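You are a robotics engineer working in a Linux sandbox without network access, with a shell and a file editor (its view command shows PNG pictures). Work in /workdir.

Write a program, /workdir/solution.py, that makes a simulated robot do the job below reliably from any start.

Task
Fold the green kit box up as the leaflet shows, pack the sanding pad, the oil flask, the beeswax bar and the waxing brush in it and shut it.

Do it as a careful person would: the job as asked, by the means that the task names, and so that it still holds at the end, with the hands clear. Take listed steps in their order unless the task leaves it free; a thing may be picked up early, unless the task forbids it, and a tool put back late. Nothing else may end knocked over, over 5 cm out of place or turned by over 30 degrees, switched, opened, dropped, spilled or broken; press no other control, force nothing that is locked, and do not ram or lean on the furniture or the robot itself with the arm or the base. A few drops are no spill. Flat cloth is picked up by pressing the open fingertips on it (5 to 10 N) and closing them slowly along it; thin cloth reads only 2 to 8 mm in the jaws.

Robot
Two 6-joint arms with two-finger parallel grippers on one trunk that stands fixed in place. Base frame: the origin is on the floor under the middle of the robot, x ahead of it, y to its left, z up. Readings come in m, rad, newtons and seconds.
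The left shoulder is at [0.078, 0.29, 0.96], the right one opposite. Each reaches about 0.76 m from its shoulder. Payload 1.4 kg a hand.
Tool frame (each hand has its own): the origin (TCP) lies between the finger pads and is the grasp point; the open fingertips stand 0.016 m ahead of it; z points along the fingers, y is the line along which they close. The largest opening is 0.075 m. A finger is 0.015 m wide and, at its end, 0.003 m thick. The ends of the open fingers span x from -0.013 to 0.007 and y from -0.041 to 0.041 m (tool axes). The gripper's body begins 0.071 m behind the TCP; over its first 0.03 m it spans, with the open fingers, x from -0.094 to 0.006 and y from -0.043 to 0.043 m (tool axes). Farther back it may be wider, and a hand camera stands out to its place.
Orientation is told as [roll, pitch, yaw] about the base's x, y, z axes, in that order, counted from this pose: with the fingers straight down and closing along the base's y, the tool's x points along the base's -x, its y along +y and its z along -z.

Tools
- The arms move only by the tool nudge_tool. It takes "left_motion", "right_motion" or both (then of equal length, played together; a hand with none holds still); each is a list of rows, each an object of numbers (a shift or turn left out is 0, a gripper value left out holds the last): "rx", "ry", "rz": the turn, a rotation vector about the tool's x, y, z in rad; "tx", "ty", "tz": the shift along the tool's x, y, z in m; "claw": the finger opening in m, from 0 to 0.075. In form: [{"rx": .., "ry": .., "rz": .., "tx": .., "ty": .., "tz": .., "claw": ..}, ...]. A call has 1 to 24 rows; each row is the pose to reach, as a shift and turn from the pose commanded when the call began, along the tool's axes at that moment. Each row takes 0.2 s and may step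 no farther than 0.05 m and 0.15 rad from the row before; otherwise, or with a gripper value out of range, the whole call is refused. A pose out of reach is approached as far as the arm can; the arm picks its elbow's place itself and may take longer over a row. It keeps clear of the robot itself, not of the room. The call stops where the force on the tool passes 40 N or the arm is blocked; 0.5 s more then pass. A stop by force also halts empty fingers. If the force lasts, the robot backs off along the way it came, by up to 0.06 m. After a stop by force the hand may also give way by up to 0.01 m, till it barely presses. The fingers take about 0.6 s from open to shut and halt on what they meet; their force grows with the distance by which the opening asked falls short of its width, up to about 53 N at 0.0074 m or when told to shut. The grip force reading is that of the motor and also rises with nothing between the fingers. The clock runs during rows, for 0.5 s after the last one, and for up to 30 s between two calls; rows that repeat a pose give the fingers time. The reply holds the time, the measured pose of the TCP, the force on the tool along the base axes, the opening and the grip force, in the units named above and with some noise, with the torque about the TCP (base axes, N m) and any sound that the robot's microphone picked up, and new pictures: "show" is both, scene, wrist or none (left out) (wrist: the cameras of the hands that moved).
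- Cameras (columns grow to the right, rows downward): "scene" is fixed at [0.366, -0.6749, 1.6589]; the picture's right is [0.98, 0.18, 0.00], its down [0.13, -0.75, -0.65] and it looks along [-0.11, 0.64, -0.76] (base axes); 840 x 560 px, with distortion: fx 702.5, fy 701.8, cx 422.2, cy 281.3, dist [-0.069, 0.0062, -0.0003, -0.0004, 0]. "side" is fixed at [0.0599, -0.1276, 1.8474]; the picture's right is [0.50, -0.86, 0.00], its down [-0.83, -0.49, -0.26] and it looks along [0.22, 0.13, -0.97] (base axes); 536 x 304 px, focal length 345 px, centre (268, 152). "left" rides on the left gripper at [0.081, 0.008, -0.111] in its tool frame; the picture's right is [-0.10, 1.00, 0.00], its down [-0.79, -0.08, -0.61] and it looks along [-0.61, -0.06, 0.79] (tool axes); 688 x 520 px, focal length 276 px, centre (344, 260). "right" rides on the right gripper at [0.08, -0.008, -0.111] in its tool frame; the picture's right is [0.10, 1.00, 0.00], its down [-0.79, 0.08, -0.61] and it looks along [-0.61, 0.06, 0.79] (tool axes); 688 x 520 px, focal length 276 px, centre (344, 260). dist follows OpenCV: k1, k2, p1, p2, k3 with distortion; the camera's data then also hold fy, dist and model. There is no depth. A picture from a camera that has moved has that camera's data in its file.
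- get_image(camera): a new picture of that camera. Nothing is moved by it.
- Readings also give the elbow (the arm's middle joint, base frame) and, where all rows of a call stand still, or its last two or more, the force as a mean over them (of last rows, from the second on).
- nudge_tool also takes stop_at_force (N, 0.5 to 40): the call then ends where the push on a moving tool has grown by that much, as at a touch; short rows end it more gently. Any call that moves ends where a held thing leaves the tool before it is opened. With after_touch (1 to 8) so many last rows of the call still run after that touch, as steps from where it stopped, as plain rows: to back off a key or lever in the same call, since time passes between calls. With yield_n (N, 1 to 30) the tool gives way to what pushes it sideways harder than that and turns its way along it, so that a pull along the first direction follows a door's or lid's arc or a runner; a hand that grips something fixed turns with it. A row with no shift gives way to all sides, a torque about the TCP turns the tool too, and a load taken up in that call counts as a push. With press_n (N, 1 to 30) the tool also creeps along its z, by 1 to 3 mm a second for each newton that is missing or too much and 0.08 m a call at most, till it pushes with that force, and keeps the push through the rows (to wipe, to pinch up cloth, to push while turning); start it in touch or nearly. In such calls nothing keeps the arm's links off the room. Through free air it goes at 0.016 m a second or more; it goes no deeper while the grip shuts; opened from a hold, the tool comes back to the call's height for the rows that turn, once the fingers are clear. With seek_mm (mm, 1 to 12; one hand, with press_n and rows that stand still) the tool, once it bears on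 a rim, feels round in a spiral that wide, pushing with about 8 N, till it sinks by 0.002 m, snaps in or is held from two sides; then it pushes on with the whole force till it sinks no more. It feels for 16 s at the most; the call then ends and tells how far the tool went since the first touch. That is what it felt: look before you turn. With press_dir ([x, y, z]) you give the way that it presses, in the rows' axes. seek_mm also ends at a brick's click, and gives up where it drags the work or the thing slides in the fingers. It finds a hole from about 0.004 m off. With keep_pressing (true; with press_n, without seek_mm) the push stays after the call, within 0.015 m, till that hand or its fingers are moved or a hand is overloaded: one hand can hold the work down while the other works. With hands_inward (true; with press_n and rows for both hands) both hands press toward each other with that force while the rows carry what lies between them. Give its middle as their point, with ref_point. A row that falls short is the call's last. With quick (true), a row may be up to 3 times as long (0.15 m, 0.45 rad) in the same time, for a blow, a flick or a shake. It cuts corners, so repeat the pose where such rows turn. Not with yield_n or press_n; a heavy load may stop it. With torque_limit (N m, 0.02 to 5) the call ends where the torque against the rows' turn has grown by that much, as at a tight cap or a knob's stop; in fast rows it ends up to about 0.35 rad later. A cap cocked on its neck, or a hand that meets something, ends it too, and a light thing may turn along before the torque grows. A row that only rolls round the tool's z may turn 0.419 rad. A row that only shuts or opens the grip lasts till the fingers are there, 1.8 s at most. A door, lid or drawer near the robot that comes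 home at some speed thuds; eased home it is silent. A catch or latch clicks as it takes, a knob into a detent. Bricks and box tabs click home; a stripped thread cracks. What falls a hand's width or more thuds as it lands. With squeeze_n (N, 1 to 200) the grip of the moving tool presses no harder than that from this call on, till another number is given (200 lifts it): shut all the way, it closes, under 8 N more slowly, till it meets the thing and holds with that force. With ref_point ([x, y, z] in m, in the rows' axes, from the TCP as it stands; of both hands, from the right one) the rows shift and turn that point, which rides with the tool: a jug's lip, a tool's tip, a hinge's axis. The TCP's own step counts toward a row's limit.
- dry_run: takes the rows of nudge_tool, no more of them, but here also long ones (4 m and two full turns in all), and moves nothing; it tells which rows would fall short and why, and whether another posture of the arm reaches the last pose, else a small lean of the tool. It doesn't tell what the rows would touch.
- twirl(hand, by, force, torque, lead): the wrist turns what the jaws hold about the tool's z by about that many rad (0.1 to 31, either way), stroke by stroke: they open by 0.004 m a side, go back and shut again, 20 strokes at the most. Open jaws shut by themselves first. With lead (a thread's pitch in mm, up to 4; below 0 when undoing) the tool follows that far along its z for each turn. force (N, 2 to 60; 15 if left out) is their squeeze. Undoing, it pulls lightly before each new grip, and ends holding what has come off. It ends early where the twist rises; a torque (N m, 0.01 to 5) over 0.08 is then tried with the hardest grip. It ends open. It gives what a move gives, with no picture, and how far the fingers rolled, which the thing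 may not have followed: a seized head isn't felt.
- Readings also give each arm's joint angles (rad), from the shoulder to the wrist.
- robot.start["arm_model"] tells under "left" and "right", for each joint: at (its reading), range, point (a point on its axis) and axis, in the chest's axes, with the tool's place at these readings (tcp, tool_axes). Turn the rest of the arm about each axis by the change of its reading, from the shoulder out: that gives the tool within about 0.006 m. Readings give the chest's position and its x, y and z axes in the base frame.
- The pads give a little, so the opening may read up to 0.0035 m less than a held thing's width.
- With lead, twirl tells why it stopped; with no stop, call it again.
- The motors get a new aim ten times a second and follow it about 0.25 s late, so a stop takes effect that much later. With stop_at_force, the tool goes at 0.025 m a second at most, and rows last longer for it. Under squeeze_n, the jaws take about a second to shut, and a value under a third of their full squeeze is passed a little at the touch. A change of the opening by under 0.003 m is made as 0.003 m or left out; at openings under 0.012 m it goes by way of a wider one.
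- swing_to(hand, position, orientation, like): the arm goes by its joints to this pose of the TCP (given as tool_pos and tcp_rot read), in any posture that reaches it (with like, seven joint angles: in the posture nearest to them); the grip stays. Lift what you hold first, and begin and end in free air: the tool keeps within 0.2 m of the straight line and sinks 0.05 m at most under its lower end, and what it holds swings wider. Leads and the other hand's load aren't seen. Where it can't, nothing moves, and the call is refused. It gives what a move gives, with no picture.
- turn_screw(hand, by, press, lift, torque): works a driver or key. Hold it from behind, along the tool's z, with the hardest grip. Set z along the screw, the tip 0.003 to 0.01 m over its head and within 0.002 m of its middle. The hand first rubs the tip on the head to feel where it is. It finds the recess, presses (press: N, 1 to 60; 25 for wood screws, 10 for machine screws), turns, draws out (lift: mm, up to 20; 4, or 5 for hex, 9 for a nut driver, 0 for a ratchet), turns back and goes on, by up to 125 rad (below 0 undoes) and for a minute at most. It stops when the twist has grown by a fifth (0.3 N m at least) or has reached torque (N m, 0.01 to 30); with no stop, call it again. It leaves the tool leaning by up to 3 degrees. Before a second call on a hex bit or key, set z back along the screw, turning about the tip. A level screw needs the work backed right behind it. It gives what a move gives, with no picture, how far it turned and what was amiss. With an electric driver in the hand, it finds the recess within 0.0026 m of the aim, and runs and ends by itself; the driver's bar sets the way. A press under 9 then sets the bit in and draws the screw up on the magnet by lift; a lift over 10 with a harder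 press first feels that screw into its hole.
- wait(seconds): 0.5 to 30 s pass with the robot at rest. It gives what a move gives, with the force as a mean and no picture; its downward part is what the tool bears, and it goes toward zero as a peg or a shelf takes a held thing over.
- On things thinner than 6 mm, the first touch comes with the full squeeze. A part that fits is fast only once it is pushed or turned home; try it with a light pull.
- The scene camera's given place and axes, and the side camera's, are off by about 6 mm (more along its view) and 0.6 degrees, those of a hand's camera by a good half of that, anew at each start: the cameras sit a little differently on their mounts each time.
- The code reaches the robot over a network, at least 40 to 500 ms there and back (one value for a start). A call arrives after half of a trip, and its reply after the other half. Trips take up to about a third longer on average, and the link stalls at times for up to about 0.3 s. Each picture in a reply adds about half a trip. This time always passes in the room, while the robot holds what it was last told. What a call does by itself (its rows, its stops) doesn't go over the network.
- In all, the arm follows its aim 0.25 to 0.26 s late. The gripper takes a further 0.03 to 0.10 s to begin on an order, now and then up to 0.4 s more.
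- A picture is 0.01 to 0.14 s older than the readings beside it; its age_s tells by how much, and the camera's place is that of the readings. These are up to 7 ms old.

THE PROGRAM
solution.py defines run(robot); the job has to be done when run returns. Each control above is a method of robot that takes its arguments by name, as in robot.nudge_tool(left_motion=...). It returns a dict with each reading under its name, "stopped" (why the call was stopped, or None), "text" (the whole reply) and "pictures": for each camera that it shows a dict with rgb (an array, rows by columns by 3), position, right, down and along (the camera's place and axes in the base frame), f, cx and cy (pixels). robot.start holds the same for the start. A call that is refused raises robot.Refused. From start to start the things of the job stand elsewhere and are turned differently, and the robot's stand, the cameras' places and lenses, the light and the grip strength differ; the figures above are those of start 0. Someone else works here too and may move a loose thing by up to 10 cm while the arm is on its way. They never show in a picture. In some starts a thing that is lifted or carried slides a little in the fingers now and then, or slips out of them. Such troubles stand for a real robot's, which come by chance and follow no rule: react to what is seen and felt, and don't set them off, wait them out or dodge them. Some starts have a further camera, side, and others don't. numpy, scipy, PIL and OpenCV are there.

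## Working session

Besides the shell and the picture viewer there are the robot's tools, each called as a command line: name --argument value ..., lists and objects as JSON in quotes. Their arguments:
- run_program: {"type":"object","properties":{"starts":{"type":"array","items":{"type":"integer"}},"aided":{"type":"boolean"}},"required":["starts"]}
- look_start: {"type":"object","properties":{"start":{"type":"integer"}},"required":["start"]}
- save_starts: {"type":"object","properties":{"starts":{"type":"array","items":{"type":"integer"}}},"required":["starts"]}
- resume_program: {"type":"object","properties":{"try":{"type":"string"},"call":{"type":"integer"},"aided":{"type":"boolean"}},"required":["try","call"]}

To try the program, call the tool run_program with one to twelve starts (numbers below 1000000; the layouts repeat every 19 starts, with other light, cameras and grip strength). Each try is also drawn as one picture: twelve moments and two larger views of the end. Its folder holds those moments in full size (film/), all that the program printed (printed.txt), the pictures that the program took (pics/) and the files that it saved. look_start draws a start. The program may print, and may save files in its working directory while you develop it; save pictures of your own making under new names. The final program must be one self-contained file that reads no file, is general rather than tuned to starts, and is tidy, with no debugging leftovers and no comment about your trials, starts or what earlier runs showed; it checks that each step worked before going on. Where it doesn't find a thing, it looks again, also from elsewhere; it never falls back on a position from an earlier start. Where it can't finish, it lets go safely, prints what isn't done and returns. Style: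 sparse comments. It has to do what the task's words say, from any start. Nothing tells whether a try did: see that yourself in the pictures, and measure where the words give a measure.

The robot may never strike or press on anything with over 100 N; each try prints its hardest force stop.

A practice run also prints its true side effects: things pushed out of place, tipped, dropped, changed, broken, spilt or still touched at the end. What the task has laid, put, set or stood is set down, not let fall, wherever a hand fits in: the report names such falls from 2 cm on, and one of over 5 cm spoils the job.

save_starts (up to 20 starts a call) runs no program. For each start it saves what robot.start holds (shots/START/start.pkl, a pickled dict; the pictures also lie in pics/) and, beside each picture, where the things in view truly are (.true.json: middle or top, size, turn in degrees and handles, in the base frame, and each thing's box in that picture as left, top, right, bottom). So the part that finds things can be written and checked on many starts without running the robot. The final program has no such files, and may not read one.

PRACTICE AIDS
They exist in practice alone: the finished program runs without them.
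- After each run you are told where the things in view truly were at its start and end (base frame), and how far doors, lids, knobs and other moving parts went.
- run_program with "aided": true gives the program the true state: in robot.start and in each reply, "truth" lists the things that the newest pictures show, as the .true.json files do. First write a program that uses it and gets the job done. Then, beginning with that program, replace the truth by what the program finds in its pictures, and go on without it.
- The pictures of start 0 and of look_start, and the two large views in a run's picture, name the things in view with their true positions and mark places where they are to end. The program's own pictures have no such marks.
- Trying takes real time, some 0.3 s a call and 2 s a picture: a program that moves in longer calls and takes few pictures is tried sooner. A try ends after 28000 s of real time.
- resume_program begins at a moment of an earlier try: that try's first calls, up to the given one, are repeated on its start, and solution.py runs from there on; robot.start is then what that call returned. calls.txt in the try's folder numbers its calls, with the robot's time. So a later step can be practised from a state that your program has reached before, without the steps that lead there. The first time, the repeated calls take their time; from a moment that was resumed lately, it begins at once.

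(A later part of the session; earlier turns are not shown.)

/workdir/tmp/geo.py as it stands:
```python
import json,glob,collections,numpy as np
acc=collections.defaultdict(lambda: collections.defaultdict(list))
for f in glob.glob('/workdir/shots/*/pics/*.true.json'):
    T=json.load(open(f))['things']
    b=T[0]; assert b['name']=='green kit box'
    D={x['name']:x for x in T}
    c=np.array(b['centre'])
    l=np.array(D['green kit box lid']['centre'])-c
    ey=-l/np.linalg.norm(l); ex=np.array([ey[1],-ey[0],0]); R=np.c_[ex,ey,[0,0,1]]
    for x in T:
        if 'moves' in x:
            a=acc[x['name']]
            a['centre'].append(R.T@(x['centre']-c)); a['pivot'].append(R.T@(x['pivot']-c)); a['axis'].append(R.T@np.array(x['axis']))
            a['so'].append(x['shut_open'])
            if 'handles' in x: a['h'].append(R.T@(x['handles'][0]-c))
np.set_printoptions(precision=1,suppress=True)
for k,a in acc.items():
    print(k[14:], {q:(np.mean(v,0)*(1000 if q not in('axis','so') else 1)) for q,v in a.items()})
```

```bash
cd /workdir; cat src/fold.py
```

```text
# ---------------------------------------------------------------- folding
CREASE = 1.2  # N m that a metre of crease resists with


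def resistance(name, angle, rest):
    """The moment of a crease that is bent on from where it rests. A side's ears come down on the flat walls and must bend too."""
    return CREASE * PANELS[name].width * (np.clip((angle - rest) / (12 + 0.9 * rest), 0, 1) + name.endswith('side') * np.interp(angle, (130, 145), (0, 1)))


def hand_axes(F, tilt, lean, roll, skew=0):
    """Pointing at a panel that lies flat in F, tilted over its crease and leaning along it; at roll 0 the jaws close across it."""
    return F[:3, :3] @ turn(EY, -tilt) @ turn(EZ, skew) @ turn(EX, -lean) @ turn(EZ, roll) @ tool(-EZ, x=EY)


def finger_points(claw, side):
    sides = (1, -1) if side == 0 else (side,)
    return np.vstack([(EDGES + [0, claw / 2, 0]) * [1, s, 1] for s in sides])


def against(box, name, R, along, overlap, side=0, back=0.0, flank=True):
    """The pose in which a finger of the shut hand (side 0: both) touches a panel's outer face, its tip that far from the free edge,
    and the place on the panel where it touches. With flank, a panel that has not come upright yet is met by the finger's flank on its edge.
    """
    F, panel = box.frames[name], PANELS[name]
    out, normal = F[:3, 0], F[:3, 2]
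    edge = apply(F, (panel.length, along, -CARD / 2))
    if flank and normal[2] > 0:
        tip, away = edge - EZ * min(overlap, edge[2] - TABLE - 0.001), np.cross(F[:3, 1], EZ)
    else:
        tip, away = edge - overlap * out, -normal
    T = at_point(R, tip, (0.002, 0, TIP_Z))
    p = (apply(T, finger_points(0, side)) - edge) @ F[:3, :3]
    depth = p[:, 2] / -(away @ normal)
    reach = p[:, 0] + depth * (away @ out)
    on = (reach < 0.001) & (p[:, 1] + along > panel.low[1]) & (p[:, 1] + along < panel.high[1])
    first = np.argmax(np.where(on, depth, -1 - reach))
    return shifted(T, away * (back + depth[first])), (panel.length + reach[first], along + p[first, 1])


def pushing(box, name, T, load):
    """A step that pushes a panel on; while that lies low, also toward its crease so that its edge stays on the finger."""
    F = box.frames[name]
    return Step(T, 0.0, -F[:3, 0] * np.interp(F[2, 2], (0.3, 0.8), (0.5, 6.0)) * (load > 0), box=box, normal=F[:3, 2], load=load)


def hold_steps(box, option, force=16.0):
    name, spot, heading, lean, roll = option
    R = turn(EZ, heading) @ turn(EY, lean) @ turn(EZ, roll) @ DOWN
    own = (0.007 if R[2, 0] < 0 else -0.003, 0, TIP_Z)
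    return [Step(at_point(R, apply(box.frames[name], (*spot, 0)) + EZ * CARD / 2, own), 0.0, -force * EZ, own)]


def hold_options(hand, box, holds):
    options = []
    for rank, (name, spot) in enumerate(holds):
        way = BASES[hand] - apply(box.frames[name], (*spot, 0))
        home = deg(np.arctan2(way[1], way[0]))
        options += [(0.4 * rank + (swing / 60) ** 2 + ((lean - 38) / 16) ** 2 + (roll % 180 != 0) * 0.3, (name, spot, round(home + swing), lean, roll))
                    for swing, lean, roll in product(range(-80, 81, 20), (15, 28, 38, 46), range(0, 360, 45))]
    return options


def approach(rig, hand, pose_of, claw):
    """Travels to a pose close to the work, looks from there, and makes up for what that shows."""
    rig.travel(hand, pose_of(), claw)
    rig.sight.loosen(0.002)
    if not rig.look(hand) and not rig.look('scene', 'side'):
        raise Setback('the box is not where it was')
    rig.follow(hand, [Step(pose_of())], limit=3)


def take_hold(rig, hand, hold):
    def step(tipped=False):
        rig.sight.tipped = tipped
        return hold_steps(rig.box, hold)[0]

    approach(rig, hand, lambda: shifted(step().T, 0.012 * EZ), 0.0)
    above, last = step().T, step(hold[0] == 'lid')
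    down = [Step(T) for T in line(shifted(above, 0.006 * EZ), last.T, 0.007)]
    rig.ease(hand, down + [Step(last.T, 0.0, last.push * part, last.point) for part in (0.2, 0.5, 0.8, 1, 1)])
    rig.holder, rig.holding, rig.held = hand, last, hold[:2]


def let_go(rig):
    hand, step, tipped = rig.holder, rig.holding, rig.sight.tipped
    rig.holder, rig.sight.tipped = None, False
    if hand:
        rig.send({hand: [Step(step.T, 0.0, step.push * part, step.point) for part in (0.6, 0.3, 0)]})
        rig.withdraw(hand, 0.03 + 0.025 * tipped)


def swept_card(boxes):
    """Points on the edges of the panels that move from box to box, as spheres that may be passed more closely than an arm."""
    pts = [np.zeros((0, 3))]
    for a, b in zip(boxes, boxes[1:]):
        change = {name: b.angles[name] - angle for name, angle in a.angles.items()}
        moving = [any(abs(change[link]) > 3 for link in lineage(name)) for name in NAMES]
        for t in np.linspace(0, 1, int(sum(map(abs, change.values())) / 8) + 2):
            frames = list(a.folded({name: a.angles[name] + t * by for name, by in change.items()}).frames.values())
            pts += [apply(frames[i], EDGE_AT[EDGE_PANEL == i][::2]) for i in np.flatnonzero(moving)]
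    pts = np.vstack(pts)
    return np.c_[pts, np.full(len(pts), -0.005)]


def assign(rig, what, options, steps_of, holds):
    """Chooses which hand does a job and how, and has the other one hold the box down. Each new try varies the choice."""
    rig.sight.tipped = holds[0][0] == 'lid'
    box, plans = rig.box, []
    options = [(dislike + rig.tries * rig.dice.random(), option) for dislike, option in options]
    if rig.holder and rig.held in holds:
        hand = other(rig.holder)
        option, cost = rig.choose(hand, options, steps_of, rig.spheres(rig.holder))
        if option is not None and gaps_between(rig.spheres(rig.holder)[0], swept_card([step.box for step in steps_of(option)])).min() > 0.012:
            plans.append((cost - 3, hand, option, None))
    for hand in HANDS:
        option, cost = rig.choose(hand, options, steps_of, None, min([HOPELESS] + [plan[0] for plan in plans]))
        if option is None:
            continue
        helper, card = other(hand), swept_card([step.box for step in steps_of(option)])
        real, told = rig.swept(hand, steps_of(option))
        hold, _ = rig.choose(helper, hold_options(helper, box, holds), lambda o: hold_steps(box, o), (np.vstack([real, card]), told), 400)
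        if hold is None:
            continue
        steps = hold_steps(box, hold)
        option, cost = rig.choose(hand, options, steps_of, rig.swept(helper, steps))
        if option is not None:
            plans.append((cost + rig.cost(helper, steps, (card, told[-1:])) + 0.4 * holds.index(hold[:2]), hand, option, hold))
    if not plans:
        raise Trouble(f'no way to {what}')
    cost, hand, option, hold = min(plans, key=lambda plan: plan[0])
    if hold:
        rig.sight.tipped = bool(rig.holder) and rig.held[0] == 'lid'
        let_go(rig)
        if gaps_between(rig.spheres(hand)[0], rig.swept(other(hand), hold_steps(box, hold))[0]).min() < 0.08:
            rig.travel(hand, home_pose(hand))
        take_hold(rig, other(hand), hold)
    rig.worker = hand
    rig.planned(hand, what, (option, hold), cost, lambda _: steps_of(option))
    return hand, option


def peel(rig, names, places, holds, down=14.0, squeeze=8.0, inward=6.0):
    """Lifts a low panel's edge: one fingertip rests on the card inside the crease, the other pinches the edge up."""
    length = sum(PANELS[name].length for name in names)
    rest = sum(rig.box.angles[name] for name in names)

    def grip(option, angle, inside=min(0.016, 0.069 - length), pin=None):
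        along, lean, roll, skew, _ = option
        H = rig.box.crease(names[0])
        span = np.array([inside + length * np.cos(rad(angle)) + 0.005 * (angle == 0), length * np.sin(rad(angle))])
        R = hand_axes(H, deg(np.arctan2(span[1], span[0])) - 3, lean, roll, skew)
        width = min(OPEN, np.linalg.norm(span) / np.cos(rad(skew)))
        own = np.array([0.007 if R[2, 0] < -0.02 else -0.003, np.sign(-R[:, 1] @ H[:3, 0]) * width / 2, TIP_Z])
        pin = apply(H, (-inside, along, CARD / 2)) if pin is None else pin
        point = own * [1, np.interp(angle, (0, 6), (0.3, 1)), 1] + R[2] * span[1]
        push = -down * EZ - inward * H[:3, 0] * np.interp(angle, (0, 50), (1, 0.8))
        return Step(at_point(R, pin, own), width, push, point, rig.box.folded({name: (rest + angle) / len(names) for name in names})), own

    options = [(i * 0.2 + (lean / 25) ** 2 + (skew / 7) ** 2 + ((50 - top) / 12) ** 2, (along, lean, roll, skew, top))
               for (i, along), lean, roll, skew, top in product(enumerate(places), (0, 15, -15, 28, -28, 38, -38), (0, 180), (0, 10, -10, 18, -18), (50, 43, 36, 29))]
    hand, option = assign(rig, 'lift the ' + names[-1], options, lambda o: [grip(o, angle)[0] for angle in (0, o[-1])], holds)
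    arm, top = rig.arms[hand], option[-1]
    approach(rig, hand, lambda: shifted(grip(option, 0)[0].T, (0.012 + length * np.sin(rad(rest))) * EZ), grip(option, 0)[0].claw)
    start, own = grip(option, 0)
    rig.follow(hand, [Step(shifted(start.T, z * EZ)) for z in (0.005, 0.003)], limit=3)
    rig.send({hand: [Step(start.T, None, -part * down * EZ, start.point) for part in (0.15, 0.4, 0.7, 1)] + [start]}, rest=1)
    rig.trace(hand, start)
    rig.send({hand: [Step(start.T, 0.0, start.push, start.point)]}, squeeze_n=squeeze)
    rig.trace(hand, start)
    pin = apply(arm.pose, own * [1, arm.width / start.claw, 1])
    pin[2] = TABLE + CARD
    inside = max(0.0, arm.width * np.cos(rad(option[3])) - length + 0.002)
    for angles in np.array_split(np.linspace(0, top, top // 3)[1:], 2):
        steps = [grip(option, angle, inside, pin)[0] for angle in angles]
        rig.send({hand: [Step(step.T, None, step.push, step.point) for step in steps]})
        rig.trace(hand, steps[-1])
        if arm.width < length - 0.012:
            break
    last = steps[-1]
    rig.send({hand: [Step(last.T, OPEN, -0.6 * down * EZ, own)] * 2}, squeeze_n=200)
    rig.ease(hand, [Step(last.T, None, -0.3 * down * EZ, own), Step(last.T), Step(shifted(last.T, 0.015 * EZ))])
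    rig.sight.expect({names[-1]: kept_angle(rest + angles[-1] - 4)}, 6)


def overhang(R, F):
    """How far the shut fingers' flank that faces the crease hangs over."""
    p = finger_points(0, 0) @ R.T
    low, high = p[p[:, 2] < p[:, 2].min() + 0.005], p[p[:, 2] < p[:, 2].min() + 0.025]
    return deg(np.arctan2((low @ F[:3, 0]).min() - (high @ F[:3, 0]).min(), 0.02))


def fold_over(rig, name, top, places, holds):
    """Pushes a raised panel over with the shut fingers, then lets it spring back to what it keeps."""
    panel = PANELS[name]
    rig.sight.tipped = holds[0][0] == 'lid'
    H, rest = rig.box.crease(name), rig.box.angles[name]
    deep = 0.3 * panel.length
    first = min(deep, panel.length * np.sin(rad(rest)) - 0.001)

    def push(option, angle, back=0.0):
        along, tilt, lean, roll = option
        now = rig.box.folded({name: angle})
        overlap = np.interp(angle, (55, 90), (first, deep))
        T, (out, _) = against(now, name, hand_axes(H, tilt, lean, roll), along, overlap, back=back)
        return pushing(now, name, T, (back <= 0) * resistance(name, angle + 1, rest) / max(out, panel.length - overlap))

    def press(angle, share=1.0):
        step = push(option, angle)
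        return Step(step.T, 0.0, share * step.load * step.normal, box=step.box)

    hang = {pose: overhang(hand_axes(H, *pose), H) for pose in product((-25, -15, -5, 5, 15, 25), (0, 15, -15, 30, -30, 42, -42), range(0, 360, 45))}
    options = [(i * 0.2 + (max(0, h + 5) / 12) ** 2 + (pose[0] / 30) ** 2 + (pose[1] / 30) ** 2 + (pose[2] % 90 != 0) * 0.3, (along, *pose))
               for i, along in enumerate(places) for pose, h in hang.items() if h < 45]
    hand, option = assign(rig, 'fold the ' + name, options, lambda o: [push(o, rest, 0.008), push(o, 80), push(o, top)], holds)
    approach(rig, hand, lambda: shifted(push(option, rest, 0.008).T, 0.008 * EZ), 0.0)
    rig.follow(hand, [Step(push(option, rest, 0.006).T)] * 2, limit=3)
    angles, free = np.linspace(rest, top, int((top - rest) / 9) + 2), rig.arms[hand].bias
    rig.follow(hand, [push(option, angle) for angle in angles[angles < 85]], patience=3)
    rig.arms[hand].bias = free
    rig.follow(hand, [press(angle, 0.85) for angle in np.r_[angles[angles >= 85], top]], 8, patience=2)
    kept = kept_angle(top)
    rig.ease(hand, [press(angle, max(0, 0.6 - i / 10)) for i, angle in enumerate(np.linspace(top, kept - 10, 12))] + [push(option, kept - 10, 0.006)], rows=8)
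    rig.sight.expect({name: kept}, 6)
    rig.sight.doubt([ear for ear in NAMES if PANELS[ear].parent == name], 5)
    rig.withdraw(hand)


def fold_ear(rig, name, holds, top=163, loose=0.0048):
    """Takes the ear loosely between the jaws and turns it in, far past square and back."""
    rest, upward = rig.box.angles[name], np.sign(rig.box.crease(name)[2, 1])

    def held(option, angle, claw=loose, lift=0.0, pull=0.0):
        out, toward, lean, aslant, more, ahead, flip = option
        now, askew = rig.box.folded({name: angle}), max(0, ahead - angle + rest)
        F = now.frames[name]
        axes, point = (F @ bend(askew))[:3, :3], apply(F, (out, 0.002 * upward, 0))
        way = lean * unit((point - BASES[toward]) * [1, 1, 0]) @ axes
        across = np.clip(way[2], -aslant, aslant)
        axes = axes @ turn(EZ, upward * (way[0] + more)) @ turn(EX, -upward * across)
        T = at_point(tool(-upward * axes[:, 1], y=flip * axes[:, 2]), point, (0.002, 0, TIP_Z + lift))
        return Step(T, claw + 0.025 * np.sin(rad(askew + abs(across))), pull * resistance(name, angle, rest) / out * F[:3, 2], box=now)

    leans = [(HANDS[0], 0, 0)] + list(product(HANDS, (14, 24, 33), (0, 10)))
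    options = [((lean / 20) ** 2 + (aslant / 5) ** 2 + (more / 16) ** 2 + (ahead / 16) ** 2 + (0.047 - out) * 100, (out, toward, lean, aslant, more, ahead, flip))
               for out, (toward, lean, aslant), more, ahead, flip in product((0.047, 0.04), leans, (0, 12, -12), (0, 15, 30), (1, -1))]
    hand, option = assign(rig, 'fold the ' + name, options, lambda o: [held(o, rest, 0.026, 0.025)] + [held(o, a) for a in (rest, 45, 85, 125, top) if a >= rest], holds)
    approach(rig, hand, lambda: held(option, rest, 0.026, 0.03).T, 0.026)
    rig.follow(hand, [held(option, rest, 0.026, lift) for lift in (0.012, 0)], limit=2)
    rig.send({hand: [held(option, rest)]}, rest=1, squeeze_n=200)
    for angles in np.array_split(np.linspace(rest, top, int((top - rest) / 7) + 5)[1:], 4):
        rig.send({hand: [held(option, angle, pull=0.8) for angle in angles]})
        rig.trace(hand, held(option, angles[-1]))
        rig.arms[hand].make_up(0.6, 2)
    kept = kept_angle(top - 6)
    rig.ease(hand, [held(option, angle) for angle in np.linspace(top, kept, 11)])
    rig.send({hand: [held(option, kept, 0.024, lift) for lift in (0, 0, 0.012, 0.03, 0.05)]})
    rig.sight.expect({name: kept}, 6)
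    rig.sight.doubt([PANELS[name].parent], 3)


FRONT = ('front wall', 'wall top', 'inner wall')
LOCKED = {'front wall': 90, 'wall top': 85, 'inner wall': 95, 'left side': 89, 'right side': 89, 'left front ear': 90, 'right front ear': 90}
HEEL = np.array([-0.085, 0, -0.071])


def astride(rig, option, height, claw, down=0.0):
    """The jaws round the end of the double wall, the hand leaning so far that its heel lies on the wall's top."""
    lean, roll = option
    H, box = rig.box.crease('front wall'), rig.box.folded(LOCKED)
    ahead = hand_axes(H, 0, 0, roll)[:, 0]
    T = at_point(tool(-EZ, x=ahead) @ turn(EY, lean), apply(H, (-0.004, 0, height)) + 0.066 * ahead)
    return Step(T, claw, -down * EZ - 2 * H[:3, 0], HEEL, box.folded(dict.fromkeys(FRONT, 0)))


TUNE = dict(hook=68, wall=86, hook2=66, over=0, lim=6, pat=2, flat=8, low=0.7)


def roll_front(rig, holds):
    """Bends the inner wall into a hook, pushes the front wall up by it, and rolls it over the ears."""
    box, rig.sounds = rig.box, []
    H = box.crease('front wall')
    wall, hook = box.angles['front wall'], box.angles['wall top'] + box.angles['inner wall']
    rest = wall + hook
    first = min(0.012, apply(box.frames['inner wall'], (0.052, 0, -CARD / 2))[2] - TABLE - 0.001)
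    U = TUNE
    # the front wall's angle, the wall top's and the inner wall's, and the share of their strength that wall and hook resist with
    path = np.array([(wall, box.angles['wall top'], box.angles['inner wall'], 0, 0)] + [row for row in (
        (U['flat'] + 2, 16, 24, 0.9, 0.9), (U['flat'], U['hook'] * 0.4, U['hook'] * 0.6, U['low'], 1), (25, U['hook'] * 0.39, U['hook'] * 0.58, 1, 0.95), (U['wall'], U['hook2'] * 0.4, U['hook2'] * 0.6, 1, 0.85),
        (U['wall'] + 1, 30, 70, 0.9, 1.2), (88, 45, 95, 0.9, 1.3), (90, 90, 90, 0.9, 1)) if sum(row[:3]) > rest + 10 and row[0] > wall - 5])

    def state(total):
        row = [np.interp(total, path[:, :3].sum(1), column) for column in path.T]
        return rig.box.folded(dict(zip(FRONT, row))), np.array(row[3:])

    def push(option, total, back=0.0):
        along, tilt, lean, roll, steep, _ = option
        now, shares = state(total)
        R = hand_axes(H, np.interp(total, (40, 70, 90, 145, 185, 225, 270), (tilt, U['over'], U['over'], -steep, -steep, -8, 8)), lean, roll)
        side = np.sign(-R[:, 1] @ H[:3, 0])
        T, (out, _) = against(now, 'inner wall', R, along, np.interp(total, (40, 75), (first, 0.012)), side, back, flank=total < 90)
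        claw = np.interp(total, (105, 140), (0, 0.058))
        if total > 145:
            claw = min(0.058, trailing_gap(now, T, side) + np.interp(total, (175, 200), (0.005, 0)))
        touch = apply(now.frames['inner wall'], (out, along, 0))
        levers = np.array([np.cross(-H[:3, 1], touch - apply(now.frames[name], (x, along, 0))) for name, x in (('front wall', 0), ('wall top', 0.0035))])
        force = np.linalg.lstsq(np.vstack([levers, 0.004 * np.eye(3)]), np.r_[shares * CREASE * 0.18, 0, 0, 0], rcond=None)[0]
        force = force * np.interp(total, (200, 250), (1, 0)) - np.interp(total, (200, 235, 270), (0, 5, 3)) * EZ
        force -= now.frames['front wall'][:3, 0] * max(0, np.interp(total, (60, 90), (6.5, 0)) + force @ now.frames['front wall'][:3, 0]) * (total < 90)
        return Step(T @ frame(p=(0, -side * claw / 2, 0)), claw, force * (back <= 0), (0, side * claw / 2, TIP_Z), now)

    def trailing_gap(now, T, side):
        F = now.frames['front wall']
        p = (apply(T, finger_points(0, -side)) - F[:3, 3]) @ F[:3, :3]
        way = -side * T[:3, 1] @ F[:3, :3]
        gap = (p[:, 2] + CARD / 2) / -way[2]
        reach = p[:, 0] + gap * way[0]
        return max(0.0, gap[reach < max(0.0545, reach.min() + 0.001)].max())

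    def steps_of(option):
        rolling = [push(option, rest, 0.008)] + [push(option, total) for total in (80, 144, 180, 220, 266) if total > rest]
        return rolling + [astride(rig, (option[-1], option[3]), 0.01, 0.012, 20)]

    options = [(((0.055 - along) / 0.02) ** 2 + ((tilt + 15) / 12) ** 2 + (lean / 18) ** 2 + ((28 - steep) / 8) ** 2 + (22 - heel) / 2,
                (along * np.cos(rad(roll)), tilt, lean, roll, steep, heel))
               for along, tilt, lean, roll, steep, heel in product((0.055, 0.04, 0.025), (-15, -5, 5, 15), (0, 12, -12, 24, -24), (0, 180), (28, 20), (22, 19))]
    hand, option = assign(rig, 'fold the front wall', options, steps_of, holds)
    approach(rig, hand, lambda: shifted(push(option, rest, 0.008).T, 0.008 * EZ), push(option, rest).claw)
    rig.follow(hand, [Step(push(option, rest, 0.006).T)] * 2, limit=3)
    totals = np.linspace(270, rest, int((270 - rest) / 9) + 2)[::-1]
    rig.follow(hand, [push(option, total) for total in totals], limit=U['lim'], patience=U['pat'])
    rig.send({hand: [Step(push(option, 270).T, 0.0)]}, rest=4, squeeze_n=40)
    rig.trace(hand, push(option, 270))
    rig.mark('rolled')
    seat_tabs(rig, hand, (option[-1], option[3]))


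def seat_tabs(rig, hand, option):
    """Presses the wall's top down with the heel of the hand while the jaws pinch the tabs into their slots."""
    arm = rig.arms[hand]

    def pressing(claw, down, rise=0.0):
        return astride(rig, option, apply(inv(rig.box.crease('front wall')), tip_of(arm.pose))[2] + rise, claw, down)

    arm.bias = np.zeros(6)
    rig.send({hand: [Step(T, 0.022) for T in line(arm.pose, astride(rig, option, 0.02, 0).T, 0.01, 0.06)]}, rest=1, squeeze_n=200)
    rig.follow(hand, [astride(rig, option, 0.018, 0.016), astride(rig, option, 0.016, 0.012)], limit=4)
    for downs in ((6, 13, 19, 24), (18, 27), (18, 30)):
        for down in downs:
            rig.send({hand: [pressing(0.012, down)]}, rest=1)
            rig.trace(hand, pressing(0.012, down))
        rig.send({hand: [pressing(0.0, down)]}, rest=2)
        rig.trace(hand, pressing(0.0, 24))
        rig.send({hand: [pressing(0.016, down)]}, rest=2)
        rig.trace(hand, pressing(0.016, 24))
        if 'click' in rig.sounds:
            break
    rig.ease(hand, [pressing(0.03, down) for down in (24, 16, 8, 0)] + [pressing(0.03, 0, 0.01)])
    rig.sight.expect(LOCKED, 1 if 'click' in rig.sounds else 4)
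    rig.withdraw(hand, 0.05)


def raise_back(rig, holds):
    """Takes the flap loosely between the jaws, stands the back wall up by it, and lays the lid back again."""
    rest = rig.box.angles['flap']

    def held(option, angle):
        along, steep, first, last, end, flip = option
        now = rig.box.folded({'back wall': angle, 'lid': np.interp(angle, (0, 20), (0, 4)), 'flap': np.interp(angle, (0, 10, 30, 90), (steep, steep - 8, 25, end))})
        F = now.frames['flap']
        R = tool(F[:3, :3] @ turn(EZ, np.interp(angle, (20, 85), (first, last))) @ -EX, y=flip * F[:3, 2])
        return Step(at_point(R, apply(F, (0.024, along, 0)), (0.002, 0, TIP_Z)), 0.006, box=now)

    def under(option, back, lift=0.0):
        R, H = held(option, 0).T[:3, :3], rig.box.crease('flap')
        edge = PANELS['flap'].length * np.cos(rad(rest))
        return Step(at_point(R, apply(H, (edge - 0.014 + back, option[0], 0.003 + lift)), (0.002, -np.sign(R[2, 1]) * 0.015, TIP_Z)), 0.03, box=rig.box)

    options = [((first / 30) ** 2 + ((last - first) / 50) ** 2 + (along / 0.06) ** 2 + ((15 - end) / 30) ** 2 + (steep - 36) / 10, (along, steep, first, last, end, flip))
               for along, steep, first, last, end, flip in product((0, 0.03, -0.03, 0.05, -0.05), (36, 48, 60), (0, 15, -15, 30, -30), range(-60, 61, 20), (15, 0, -15), (1, -1))]
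    hand, option = assign(rig, 'raise the back wall', options, lambda o: [under(o, 0.022), under(o, 0)] + [held(o, angle) for angle in (10, 45, 70, 90)], holds)
    approach(rig, hand, lambda: under(option, 0.022, 0.02).T, 0.03)
    rig.follow(hand, [under(option, *place) for place in ((0.022, 0.007), (0.02, 0), (0.01, 0), (0, 0), (0, 0))], limit=3)
    rig.send({hand: [Step(under(option, 0, 0.008).T, 0.014), held(option, 3)]}, rest=1, squeeze_n=200)
    rig.trace(hand, held(option, 3))
    for start, end in ((3, 60), (60, 94), (94, 20), (20, 0)):
        rig.send({hand: [held(option, angle) for angle in np.linspace(start, end, abs(end - start) // 5 + 2)[1:]]})
        rig.trace(hand, held(option, end))
    rig.ease(hand, [held(option, angle) for angle in np.linspace(0, 20, 6)])
    rig.send({hand: [Step(held(option, 20).T @ frame(p=-back * EZ), 0.03) for back in (0, 0, 0.015, 0.03, 0.045)]})
    rig.sight.expect({'back wall': 18, 'lid': 0, 'flap': max(rest, kept_angle(option[1]))}, 4)
```

```bash
cd /workdir; cat src/kin.py src/arm.py src/box.py src/geo.py
```

```text
import re
from contextlib import suppress
from functools import cache
from itertools import product

import numpy as np
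import cv2
from scipy.ndimage import map_coordinates
from scipy.spatial import ConvexHull
from scipy.spatial.distance import cdist
from scipy.spatial.transform import Rotation as Rot

HANDS = ('left', 'right')
EX, EY, EZ = np.eye(3)
DOWN = np.diag([-1.0, 1.0, -1.0])
rad, deg = np.radians, np.degrees


def unit(v):
    v = np.asarray(v, float)
    return v / np.linalg.norm(v)


def expm(w):
    return cv2.Rodrigues(np.asarray(w, float))[0]


def logm(R):
    return Rot.from_matrix(R).as_rotvec()


def frame(R=np.eye(3), p=(0, 0, 0)):
    T = np.eye(4)
    T[:3, :3], T[:3, 3] = R, p
    return T


def inv(T):
    return frame(T[:3, :3].T, -T[:3, :3].T @ T[:3, 3])


def apply(T, pts):
    return np.asarray(pts, float) @ T[:3, :3].T + T[:3, 3]


def wrap(a):
    return (a + np.pi) % (2 * np.pi) - np.pi


# ---------------------------------------------------------------- arm kinematics
# joints: base yaw, shoulder, elbow, wrist pitch, wrist yaw, roll
UPPER, FORE, FORE_BEND, WRIST = 0.264, 0.2523, 0.2417, 0.074
TOOL_OFFSET = np.array([0.044, 0.0, 0.1667])
Q_LOW = np.array([-2.55, -1.53, 0.27, -1.535, -1.535, -2.059])
Q_HIGH = np.array([2.55, 2.05, 3.05, 1.535, 1.535, 2.059])
BASES = {'left': np.array([0.06, 0.3, 0.96]), 'right': np.array([0.06, -0.3, 0.96])}


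def chain(hand, q):
    """The tool's pose, and a point and the axis of each joint."""
    R = expm(EZ * q[0])
    side = R[:, 1]
    pts = [BASES[hand], BASES[hand] + 0.02 * R[:, 0]]
    pts.append(pts[1] + UPPER * (R @ [np.sin(q[1]), 0, np.cos(q[1])]))
    a = q[1] + q[2] - FORE_BEND
    pts.append(pts[2] + FORE * (R @ [np.sin(a), 0, np.cos(a)]))
    R = R @ expm(EY * (q[1] + q[2] + q[3]))
    pts += 2 * [pts[3] + WRIST * R[:, 2]]
    axes = [EZ, side, side, side, R[:, 0]]
    R = R @ expm(EX * q[4]) @ expm(EZ * q[5])
    axes.append(R[:, 2])
    return frame(R, pts[4] + R @ TOOL_OFFSET), np.array(pts), np.array(axes)


def fk(hand, q):
    return chain(hand, q)[0]


def ik(hand, T):
    """Joint angles of a tool pose, and the length by which the arm falls short (below 0: to spare)."""
    R = T[:3, :3]
    w = T[:3, 3] - R @ TOOL_OFFSET - BASES[hand]
    yaw = np.arctan2(w[1], w[0])
    L = expm(-EZ * yaw) @ R
    pitch = np.arctan2(L[0, 2], L[2, 2]) % (2 * np.pi)
    swing = -np.arcsin(np.clip(L[1, 2], -1, 1))
    roll = np.arctan2(L[1, 0], L[1, 1])
    r = np.hypot(w[0], w[1]) - 0.02 - WRIST * np.sin(pitch)
    h = w[2] - WRIST * np.cos(pitch)
    d = np.hypot(r, h)
    bend = np.arccos(np.clip((d * d - UPPER ** 2 - FORE ** 2) / (2 * UPPER * FORE), -1, 1))
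    shoulder = np.arctan2(r, h) - np.arctan2(FORE * np.sin(bend), UPPER + FORE * np.cos(bend))
    elbow = bend + FORE_BEND
    return np.array([yaw, shoulder, elbow, pitch - shoulder - elbow, swing, roll]), d - UPPER - FORE


def jacobian(hand, q):
    T, pts, axes = chain(hand, q)
    return np.vstack([np.cross(axes, T[:3, 3] - pts).T, axes.T])


def read_pose(reply, hand):
    return frame(Rot.from_euler('xyz', reply[hand + '_tcp_rot']).as_matrix() @ DOWN, reply[hand + '_tool_pos'])


# ---------------------------------------------------------------- true arm pose from the readings
FRICTION = np.array([4.5, 12.0, 10.0, 7.5, 7.5, 7.0]) / 1000
STIFFNESS = np.array([75.0, 75.0, 80.0, 14.0, 12.0, 10.0])
BACKLASH = np.array([3.4, 0.7, 0.3, 0.3, 0.8, 0.7]) / 1000
# joint offsets, sag per N m, base turn and shift, camera turn and shift
PRIOR_MEAN = np.r_[np.zeros(6), 0.001, 0.001, 0.01, 0.01, np.zeros(12)]
PRIOR_SD = np.r_[[0.015] * 3, [0.045] * 3, 0.001, 0.0015, 0.005, 0.008, [0.006] * 3, [0.003] * 3, [0.005] * 3, [0.003] * 3]
TIP_Z = 0.016


def gravity_torques(hand, q):
    T, pts, axes = chain(hand, q)
    mass = np.array([1.47, 0.98, 0.47, 0.4, 0.9])
    at = np.array([(pts[1] + pts[2]) / 2, (pts[2] + pts[3]) / 2, pts[3], pts[4], apply(T, [-0.044, 0, -0.11])])
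    out = []
    for j in range(1, 5):
        lever = mass[j - 1:] @ (at[j - 1:] - pts[j])
        out.append(9.81 * (lever[0] * axes[j][1] - lever[1] * axes[j][0]))
    return np.array(out)


class Arm:
    def __init__(self, hand, start):
        self.hand = hand
        self.x = PRIOR_MEAN.copy()
        self.mount = inv(read_pose(start, hand)) @ cam_pose(start['pictures'][hand])
        self.resync(start)
        self.read(start)

    def resync(self, reply):
        self.cmd = read_pose(reply, self.hand)
        self.aim = self.spring = ik(self.hand, self.cmd)[0]
        self.way, self.bias, self.fade, self.strain = np.zeros((4, 6))

    def read(self, reply):
        self.q = ik(self.hand, read_pose(reply, self.hand))[0]
        self.lag = np.tanh((ik(self.hand, self.cmd)[0] - self.q) / 0.004)
        self.width = reply[self.hand + '_width']
        self.grip = reply[self.hand + '_grip_force']
        self.force = np.array(reply.get(self.hand + '_mean force', reply[self.hand + '_wrist_force']))

    def true_pose(self, q, lag, x=None, load=None):
        x = self.x if x is None else x
        load = gravity_torques(self.hand, q) if load is None else load
        return frame(expm(x[10:13]), x[13:16]) @ fk(self.hand, q + x[:6] + np.r_[0, x[6:10] * load, 0] - BACKLASH * lag)

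    def camera_mount(self, x=None):
        x = self.x if x is None else x
        return self.mount @ frame(expm(x[16:19]), x[19:22])

    @property
    def pose(self):
        return self.true_pose(self.q, self.lag)

    @property
    def goal(self):
        return self.true_pose(self.aim, np.zeros(6))

    def joints_for(self, T):
        x = self.x
        q, short = ik(self.hand, inv(frame(expm(x[10:13]), x[13:16])) @ T)
        return q - x[:6] - np.r_[0, x[6:10] * gravity_torques(self.hand, q), 0], short

    def command(self, step):
        """The pose to command so that the soft joints come to the step's pose, or push from there with its force."""
        q, short = self.joints_for(step.T)
        if short > 0.02 or (q < Q_LOW - 0.15).any() or (q > Q_HIGH + 0.15).any():
            raise Setback(f'a pose is out of the {self.hand} arm\'s reach')
        self.bias = np.where(np.abs(self.bias) > np.abs(self.fade), self.bias - self.fade, 0)
        offsets = self.bias + self.yielding(q, step.push, step.point)
        offsets = offsets / max(1.0, self.overload(q, offsets))
        spring, self.strain = q + offsets, offsets * STIFFNESS
        self.way = np.clip(self.way + (spring - self.spring) / 0.004, -1, 1)
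        self.aim, self.spring = q, spring
        return fk(self.hand, np.clip(spring + (FRICTION + BACKLASH) * self.way, Q_LOW, Q_HIGH))

    def overload(self, q, offsets):
        """Above 1, the arm would lag its aim so far that it counts as blocked."""
        lag = jacobian(self.hand, q) @ offsets
        return max(np.abs(offsets).max() / 0.166, np.linalg.norm(lag[:3]) / 0.112, np.linalg.norm(lag[3:]) / 0.31)

    def yielding(self, q, force, point):
        return self.levers(q, point) @ force / STIFFNESS

    def levers(self, q, point=(0, 0, TIP_Z)):
        T, pts, axes = chain(self.hand, q)
        return np.cross(axes, apply(T, point) - pts)

    def load(self, offsets):
        """The force at the fingertips that goes with these deflections of the joints."""
        return np.linalg.lstsq(self.levers(self.q) / (FRICTION * STIFFNESS)[:, None], offsets / FRICTION, rcond=None)[0]

    def make_up(self, gain, limit):
        """Aims farther by what the joints fall short; False once that takes the limit's force."""
        self.bias = self.bias + gain * (self.aim - self.q + BACKLASH * self.lag)
        share = np.linalg.norm(self.load(self.bias)) / limit
        self.bias /= max(1.0, share)
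        return share < 1

    def rows(self, targets):
        out = []
        for T, claw in targets:
            D = inv(self.cmd) @ T
            out.append(dict(zip(('tx', 'ty', 'tz', 'rx', 'ry', 'rz'), map(float, np.r_[D[:3, 3], logm(D[:3, :3])]))))
            if claw is not None:
                out[-1]['claw'] = float(np.clip(claw, 0, OPEN))
        self.cmd = targets[-1][0]
        return out


def between(A, B, t):
    return frame(A[:3, :3] @ expm(logm(A[:3, :3].T @ B[:3, :3]) * t), A[:3, 3] + (B[:3, 3] - A[:3, 3]) * t)


def line(A, B, step=0.03, turn=0.12):
    n = int(max(np.linalg.norm(B[:3, 3] - A[:3, 3]) / step, np.linalg.norm(logm(A[:3, :3].T @ B[:3, :3])) / turn)) + 1
    return [between(A, B, (i + 1) / n) for i in range(n)]


def tool(z, x=None, y=None):
    """Tool axes with z along z and with x or y as near as can be to the given way."""
    z = unit(z)
    x = np.cross(y, z) if x is None else np.asarray(x, float)
    x = unit(x - z * (x @ z))
    return np.c_[x, np.cross(z, x), z]


def at_point(R, point, own=(0, 0, TIP_Z)):
    """The tool pose with axes R that puts the hand's own point at the given point."""
    return frame(R, np.asarray(point, float) - R @ np.asarray(own, float))


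# ---------------------------------------------------------------- the box
# Flat, in mm: the base's middle is the origin, the front wall lies toward +y and the lid toward -y.
TABLE = 0.74
CARD = 0.003


def panel_table():
    """For each panel: its parent, a point of its crease, the way it runs from there, and its outline."""
    def rect(x0, x1, y0, y1):
        return [(x0, y0), (x1, y0), (x1, y1), (x0, y1)]
    wing = [(87.1, -134), (96, -136), (105.5, -142.3), (114.5, -152.8), (123.3, -166.5), (131.8, -183), (131.8, -242.4), (87.1, -259.5)]
    ear = [(95, 70.8), (142.6, 70.8), (142.6, 112), (132.7, 131), (95, 131)]
    table = {
        'base': (None, (0, 0), (1, 0), rect(-91.5, 91.5, -74.1, 74.1)),
        'front wall': ('base', (0, 74.1), (0, 1), rect(-92.8, 92.8, 74.1, 127)),
        'wall top': ('front wall', (0, 127), (0, 1), rect(-88.8, 88.8, 127, 134)),
        'inner wall': ('wall top', (0, 134), (0, 1), [(-88.6, 134), (88.6, 134), (85.3, 186), (-85.3, 186)]),
        'back wall': ('base', (0, -74.1), (0, -1), rect(-91.8, 91.8, -127.1, -74.1)),
        'lid': ('back wall', (0, -127.1), (0, -1), rect(-87.3, 87.3, -264.9, -127.1)),
        'flap': ('lid', (0, -264.9), (0, -1), [(-82, -264.9), (82, -264.9), (71.5, -309.4), (-71.5, -309.4)])}
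    for s, name in ((1, 'left'), (-1, 'right')):
        table[name + ' side'] = ('base', (91.5 * s, 0), (s, 0), rect(91.5 * s, 144.6 * s, -72.2, 72.2))
        table[name + ' wing'] = ('lid', (87.1 * s, -212), (s, 0), [(x * s, y) for x, y in wing])
        for t, end in ((1, 'front'), (-1, 'back')):
            table[f'{name} {end} ear'] = (name + ' side', (118.8 * s, 70.8 * t), (0, t), [(x * s, y * t) for x, y in ear])
    return table


class Panel:
    """Its own frame lies in the crease, x running out along the card and z out of its inner face."""

    def __init__(self, parent, pivot, out, outline):
        self.parent = parent
        self.flat = frame(np.c_[[*out, 0], [-out[1], out[0], 0], EZ], np.r_[pivot, 1.5] / 1000)
        self.outline = apply(inv(self.flat), np.c_[outline, np.full(len(outline), 1.5)] / 1000)
        self.low, self.high = self.outline.min(0) - EZ * CARD / 2, self.outline.max(0) + EZ * CARD / 2
        self.length, self.width = self.high[0], self.high[1] - self.low[1]


PANELS = {name: Panel(*entry) for name, entry in panel_table().items()}
LINKS = {name: inv(PANELS[p.parent].flat) @ p.flat if p.parent else p.flat for name, p in PANELS.items()}


def bend(angle):
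    c, s = np.cos(rad(angle)), np.sin(rad(angle))
    return frame([[c, 0, -s], [0, 1, 0], [s, 0, c]])


def kept_angle(angle):
    """What a crease keeps of a fold."""
    return max(0.0, 0.56 * (angle - 12), 0.65 * angle - 14.4)


class Box:
    def __init__(self, pose, angles=None):
        self.pose, self.angles = pose, dict(angles or dict.fromkeys(PANELS, 0.0))
        self.frames = {}
        for name, panel in PANELS.items():
            self.frames[name] = self.frames.get(panel.parent, pose) @ LINKS[name] @ bend(self.angles[name])

    def folded(self, angles):
        return Box(self.pose, {**self.angles, **angles})

    def moved(self, pose):
        return Box(pose, self.angles)

    def crease(self, name):
        return self.frames[PANELS[name].parent] @ LINKS[name]

    def gaps(self, spheres, names=PANELS):
        out = np.full(len(spheres), 1.0)
        for name in names:
            F, panel = self.frames[name], PANELS[name]
            p = (spheres[:, :3] - F[:3, 3]) @ F[:3, :3]
            out = np.minimum(out, np.linalg.norm(p - np.clip(p, panel.low, panel.high), axis=1))
        return out - spheres[:, 3]


# ---------------------------------------------------------------- shapes of the hands
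OPEN = 0.075
# a finger from its tip back, in mm: z, the x of its sloping back, its thickness; its front is at x = 7
PROFILE = np.array([(16, -3, 1.5), (-13, -25, 6), (-36, -48, 14), (-55, -92, 21), (-71, -92, 21)])


def finger_at(z):
    return [np.interp(-z, -PROFILE[:, 0], PROFILE[:, i]) for i in (1, 2)]


def finger_spheres():
    out = []
    for z in (15, 9, 2, -6, -15, -25, -37, -50, -64):
        back, thick = finger_at(z)
        out += [(x, thick / 2, z, thick / 2) for x in np.linspace(back + thick / 4, 7 - thick / 2, int((7 - back) / max(thick, 9)) + 2)]
    return np.array(out) / 1000


def finger_edges():
    out = []
    for z in np.arange(16, -56, -1.5):
        back, thick = finger_at(z)
        out += [(x, y, z) for x in (7, back) for y in (0, thick)]
    return np.array(out) / 1000


FINGER, EDGES = finger_spheres(), finger_edges()
BODY = np.array([(x, y, -86, 19) for x in (-80, -56, -32, -8) for y in (-29, 0, 29)] + [(-44, 0, z, 32) for z in (-115, -140, -165, -190)]
                + [(x, 0, -123, 9) for x in (0, 15, 30, 45, 60)] + [(86, 0, -120, 24)]) / 1000
# how far each sphere of an arm lies behind the fingertips
SETBACK = np.r_[np.tile(TIP_Z - FINGER[:, 2], 2), TIP_Z - BODY[:, 2], np.full(14, 0.3)]


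def arm_spheres(hand, T, width, q):
    own = np.vstack([(FINGER + [0, width / 2, 0, 0]) * [1, s, 1, 1] for s in (1, -1)] + [BODY])
    _, pts, axes = chain(hand, q)
    links = [np.r_[pts[4] + 0.06 * s * axes[4], 0.04] for s in (1, -1)] + [np.r_[pts[3], 0.05]]
    links += [np.r_[a + (b - a) * t, 0.045] for a, b, n in ((pts[3], pts[2], 6), (pts[2], pts[1], 5)) for t in np.arange(1, n + 1) / n]
    return np.vstack([np.c_[apply(T, own[:, :3]), own[:, 3]], links])


def gaps_between(A, B):
    return (cdist(A[:, :3], B[:, :3]) - B[:, 3]).min(1) - A[:, 3]


def gaps_to_block(spheres, F, low, high):
    p = (spheres[:, :3] - F[:3, 3]) @ F[:3, :3]
    beyond = np.maximum(low - p, p - high)
    return np.linalg.norm(np.maximum(beyond, 0), axis=1) + np.minimum(beyond.max(1), 0) - spheres[:, 3]


def turn(axis, degrees):
    return expm(np.asarray(axis, float) * rad(degrees))


def shifted(T, by):
    return frame(T[:3, :3], T[:3, 3] + by)
```

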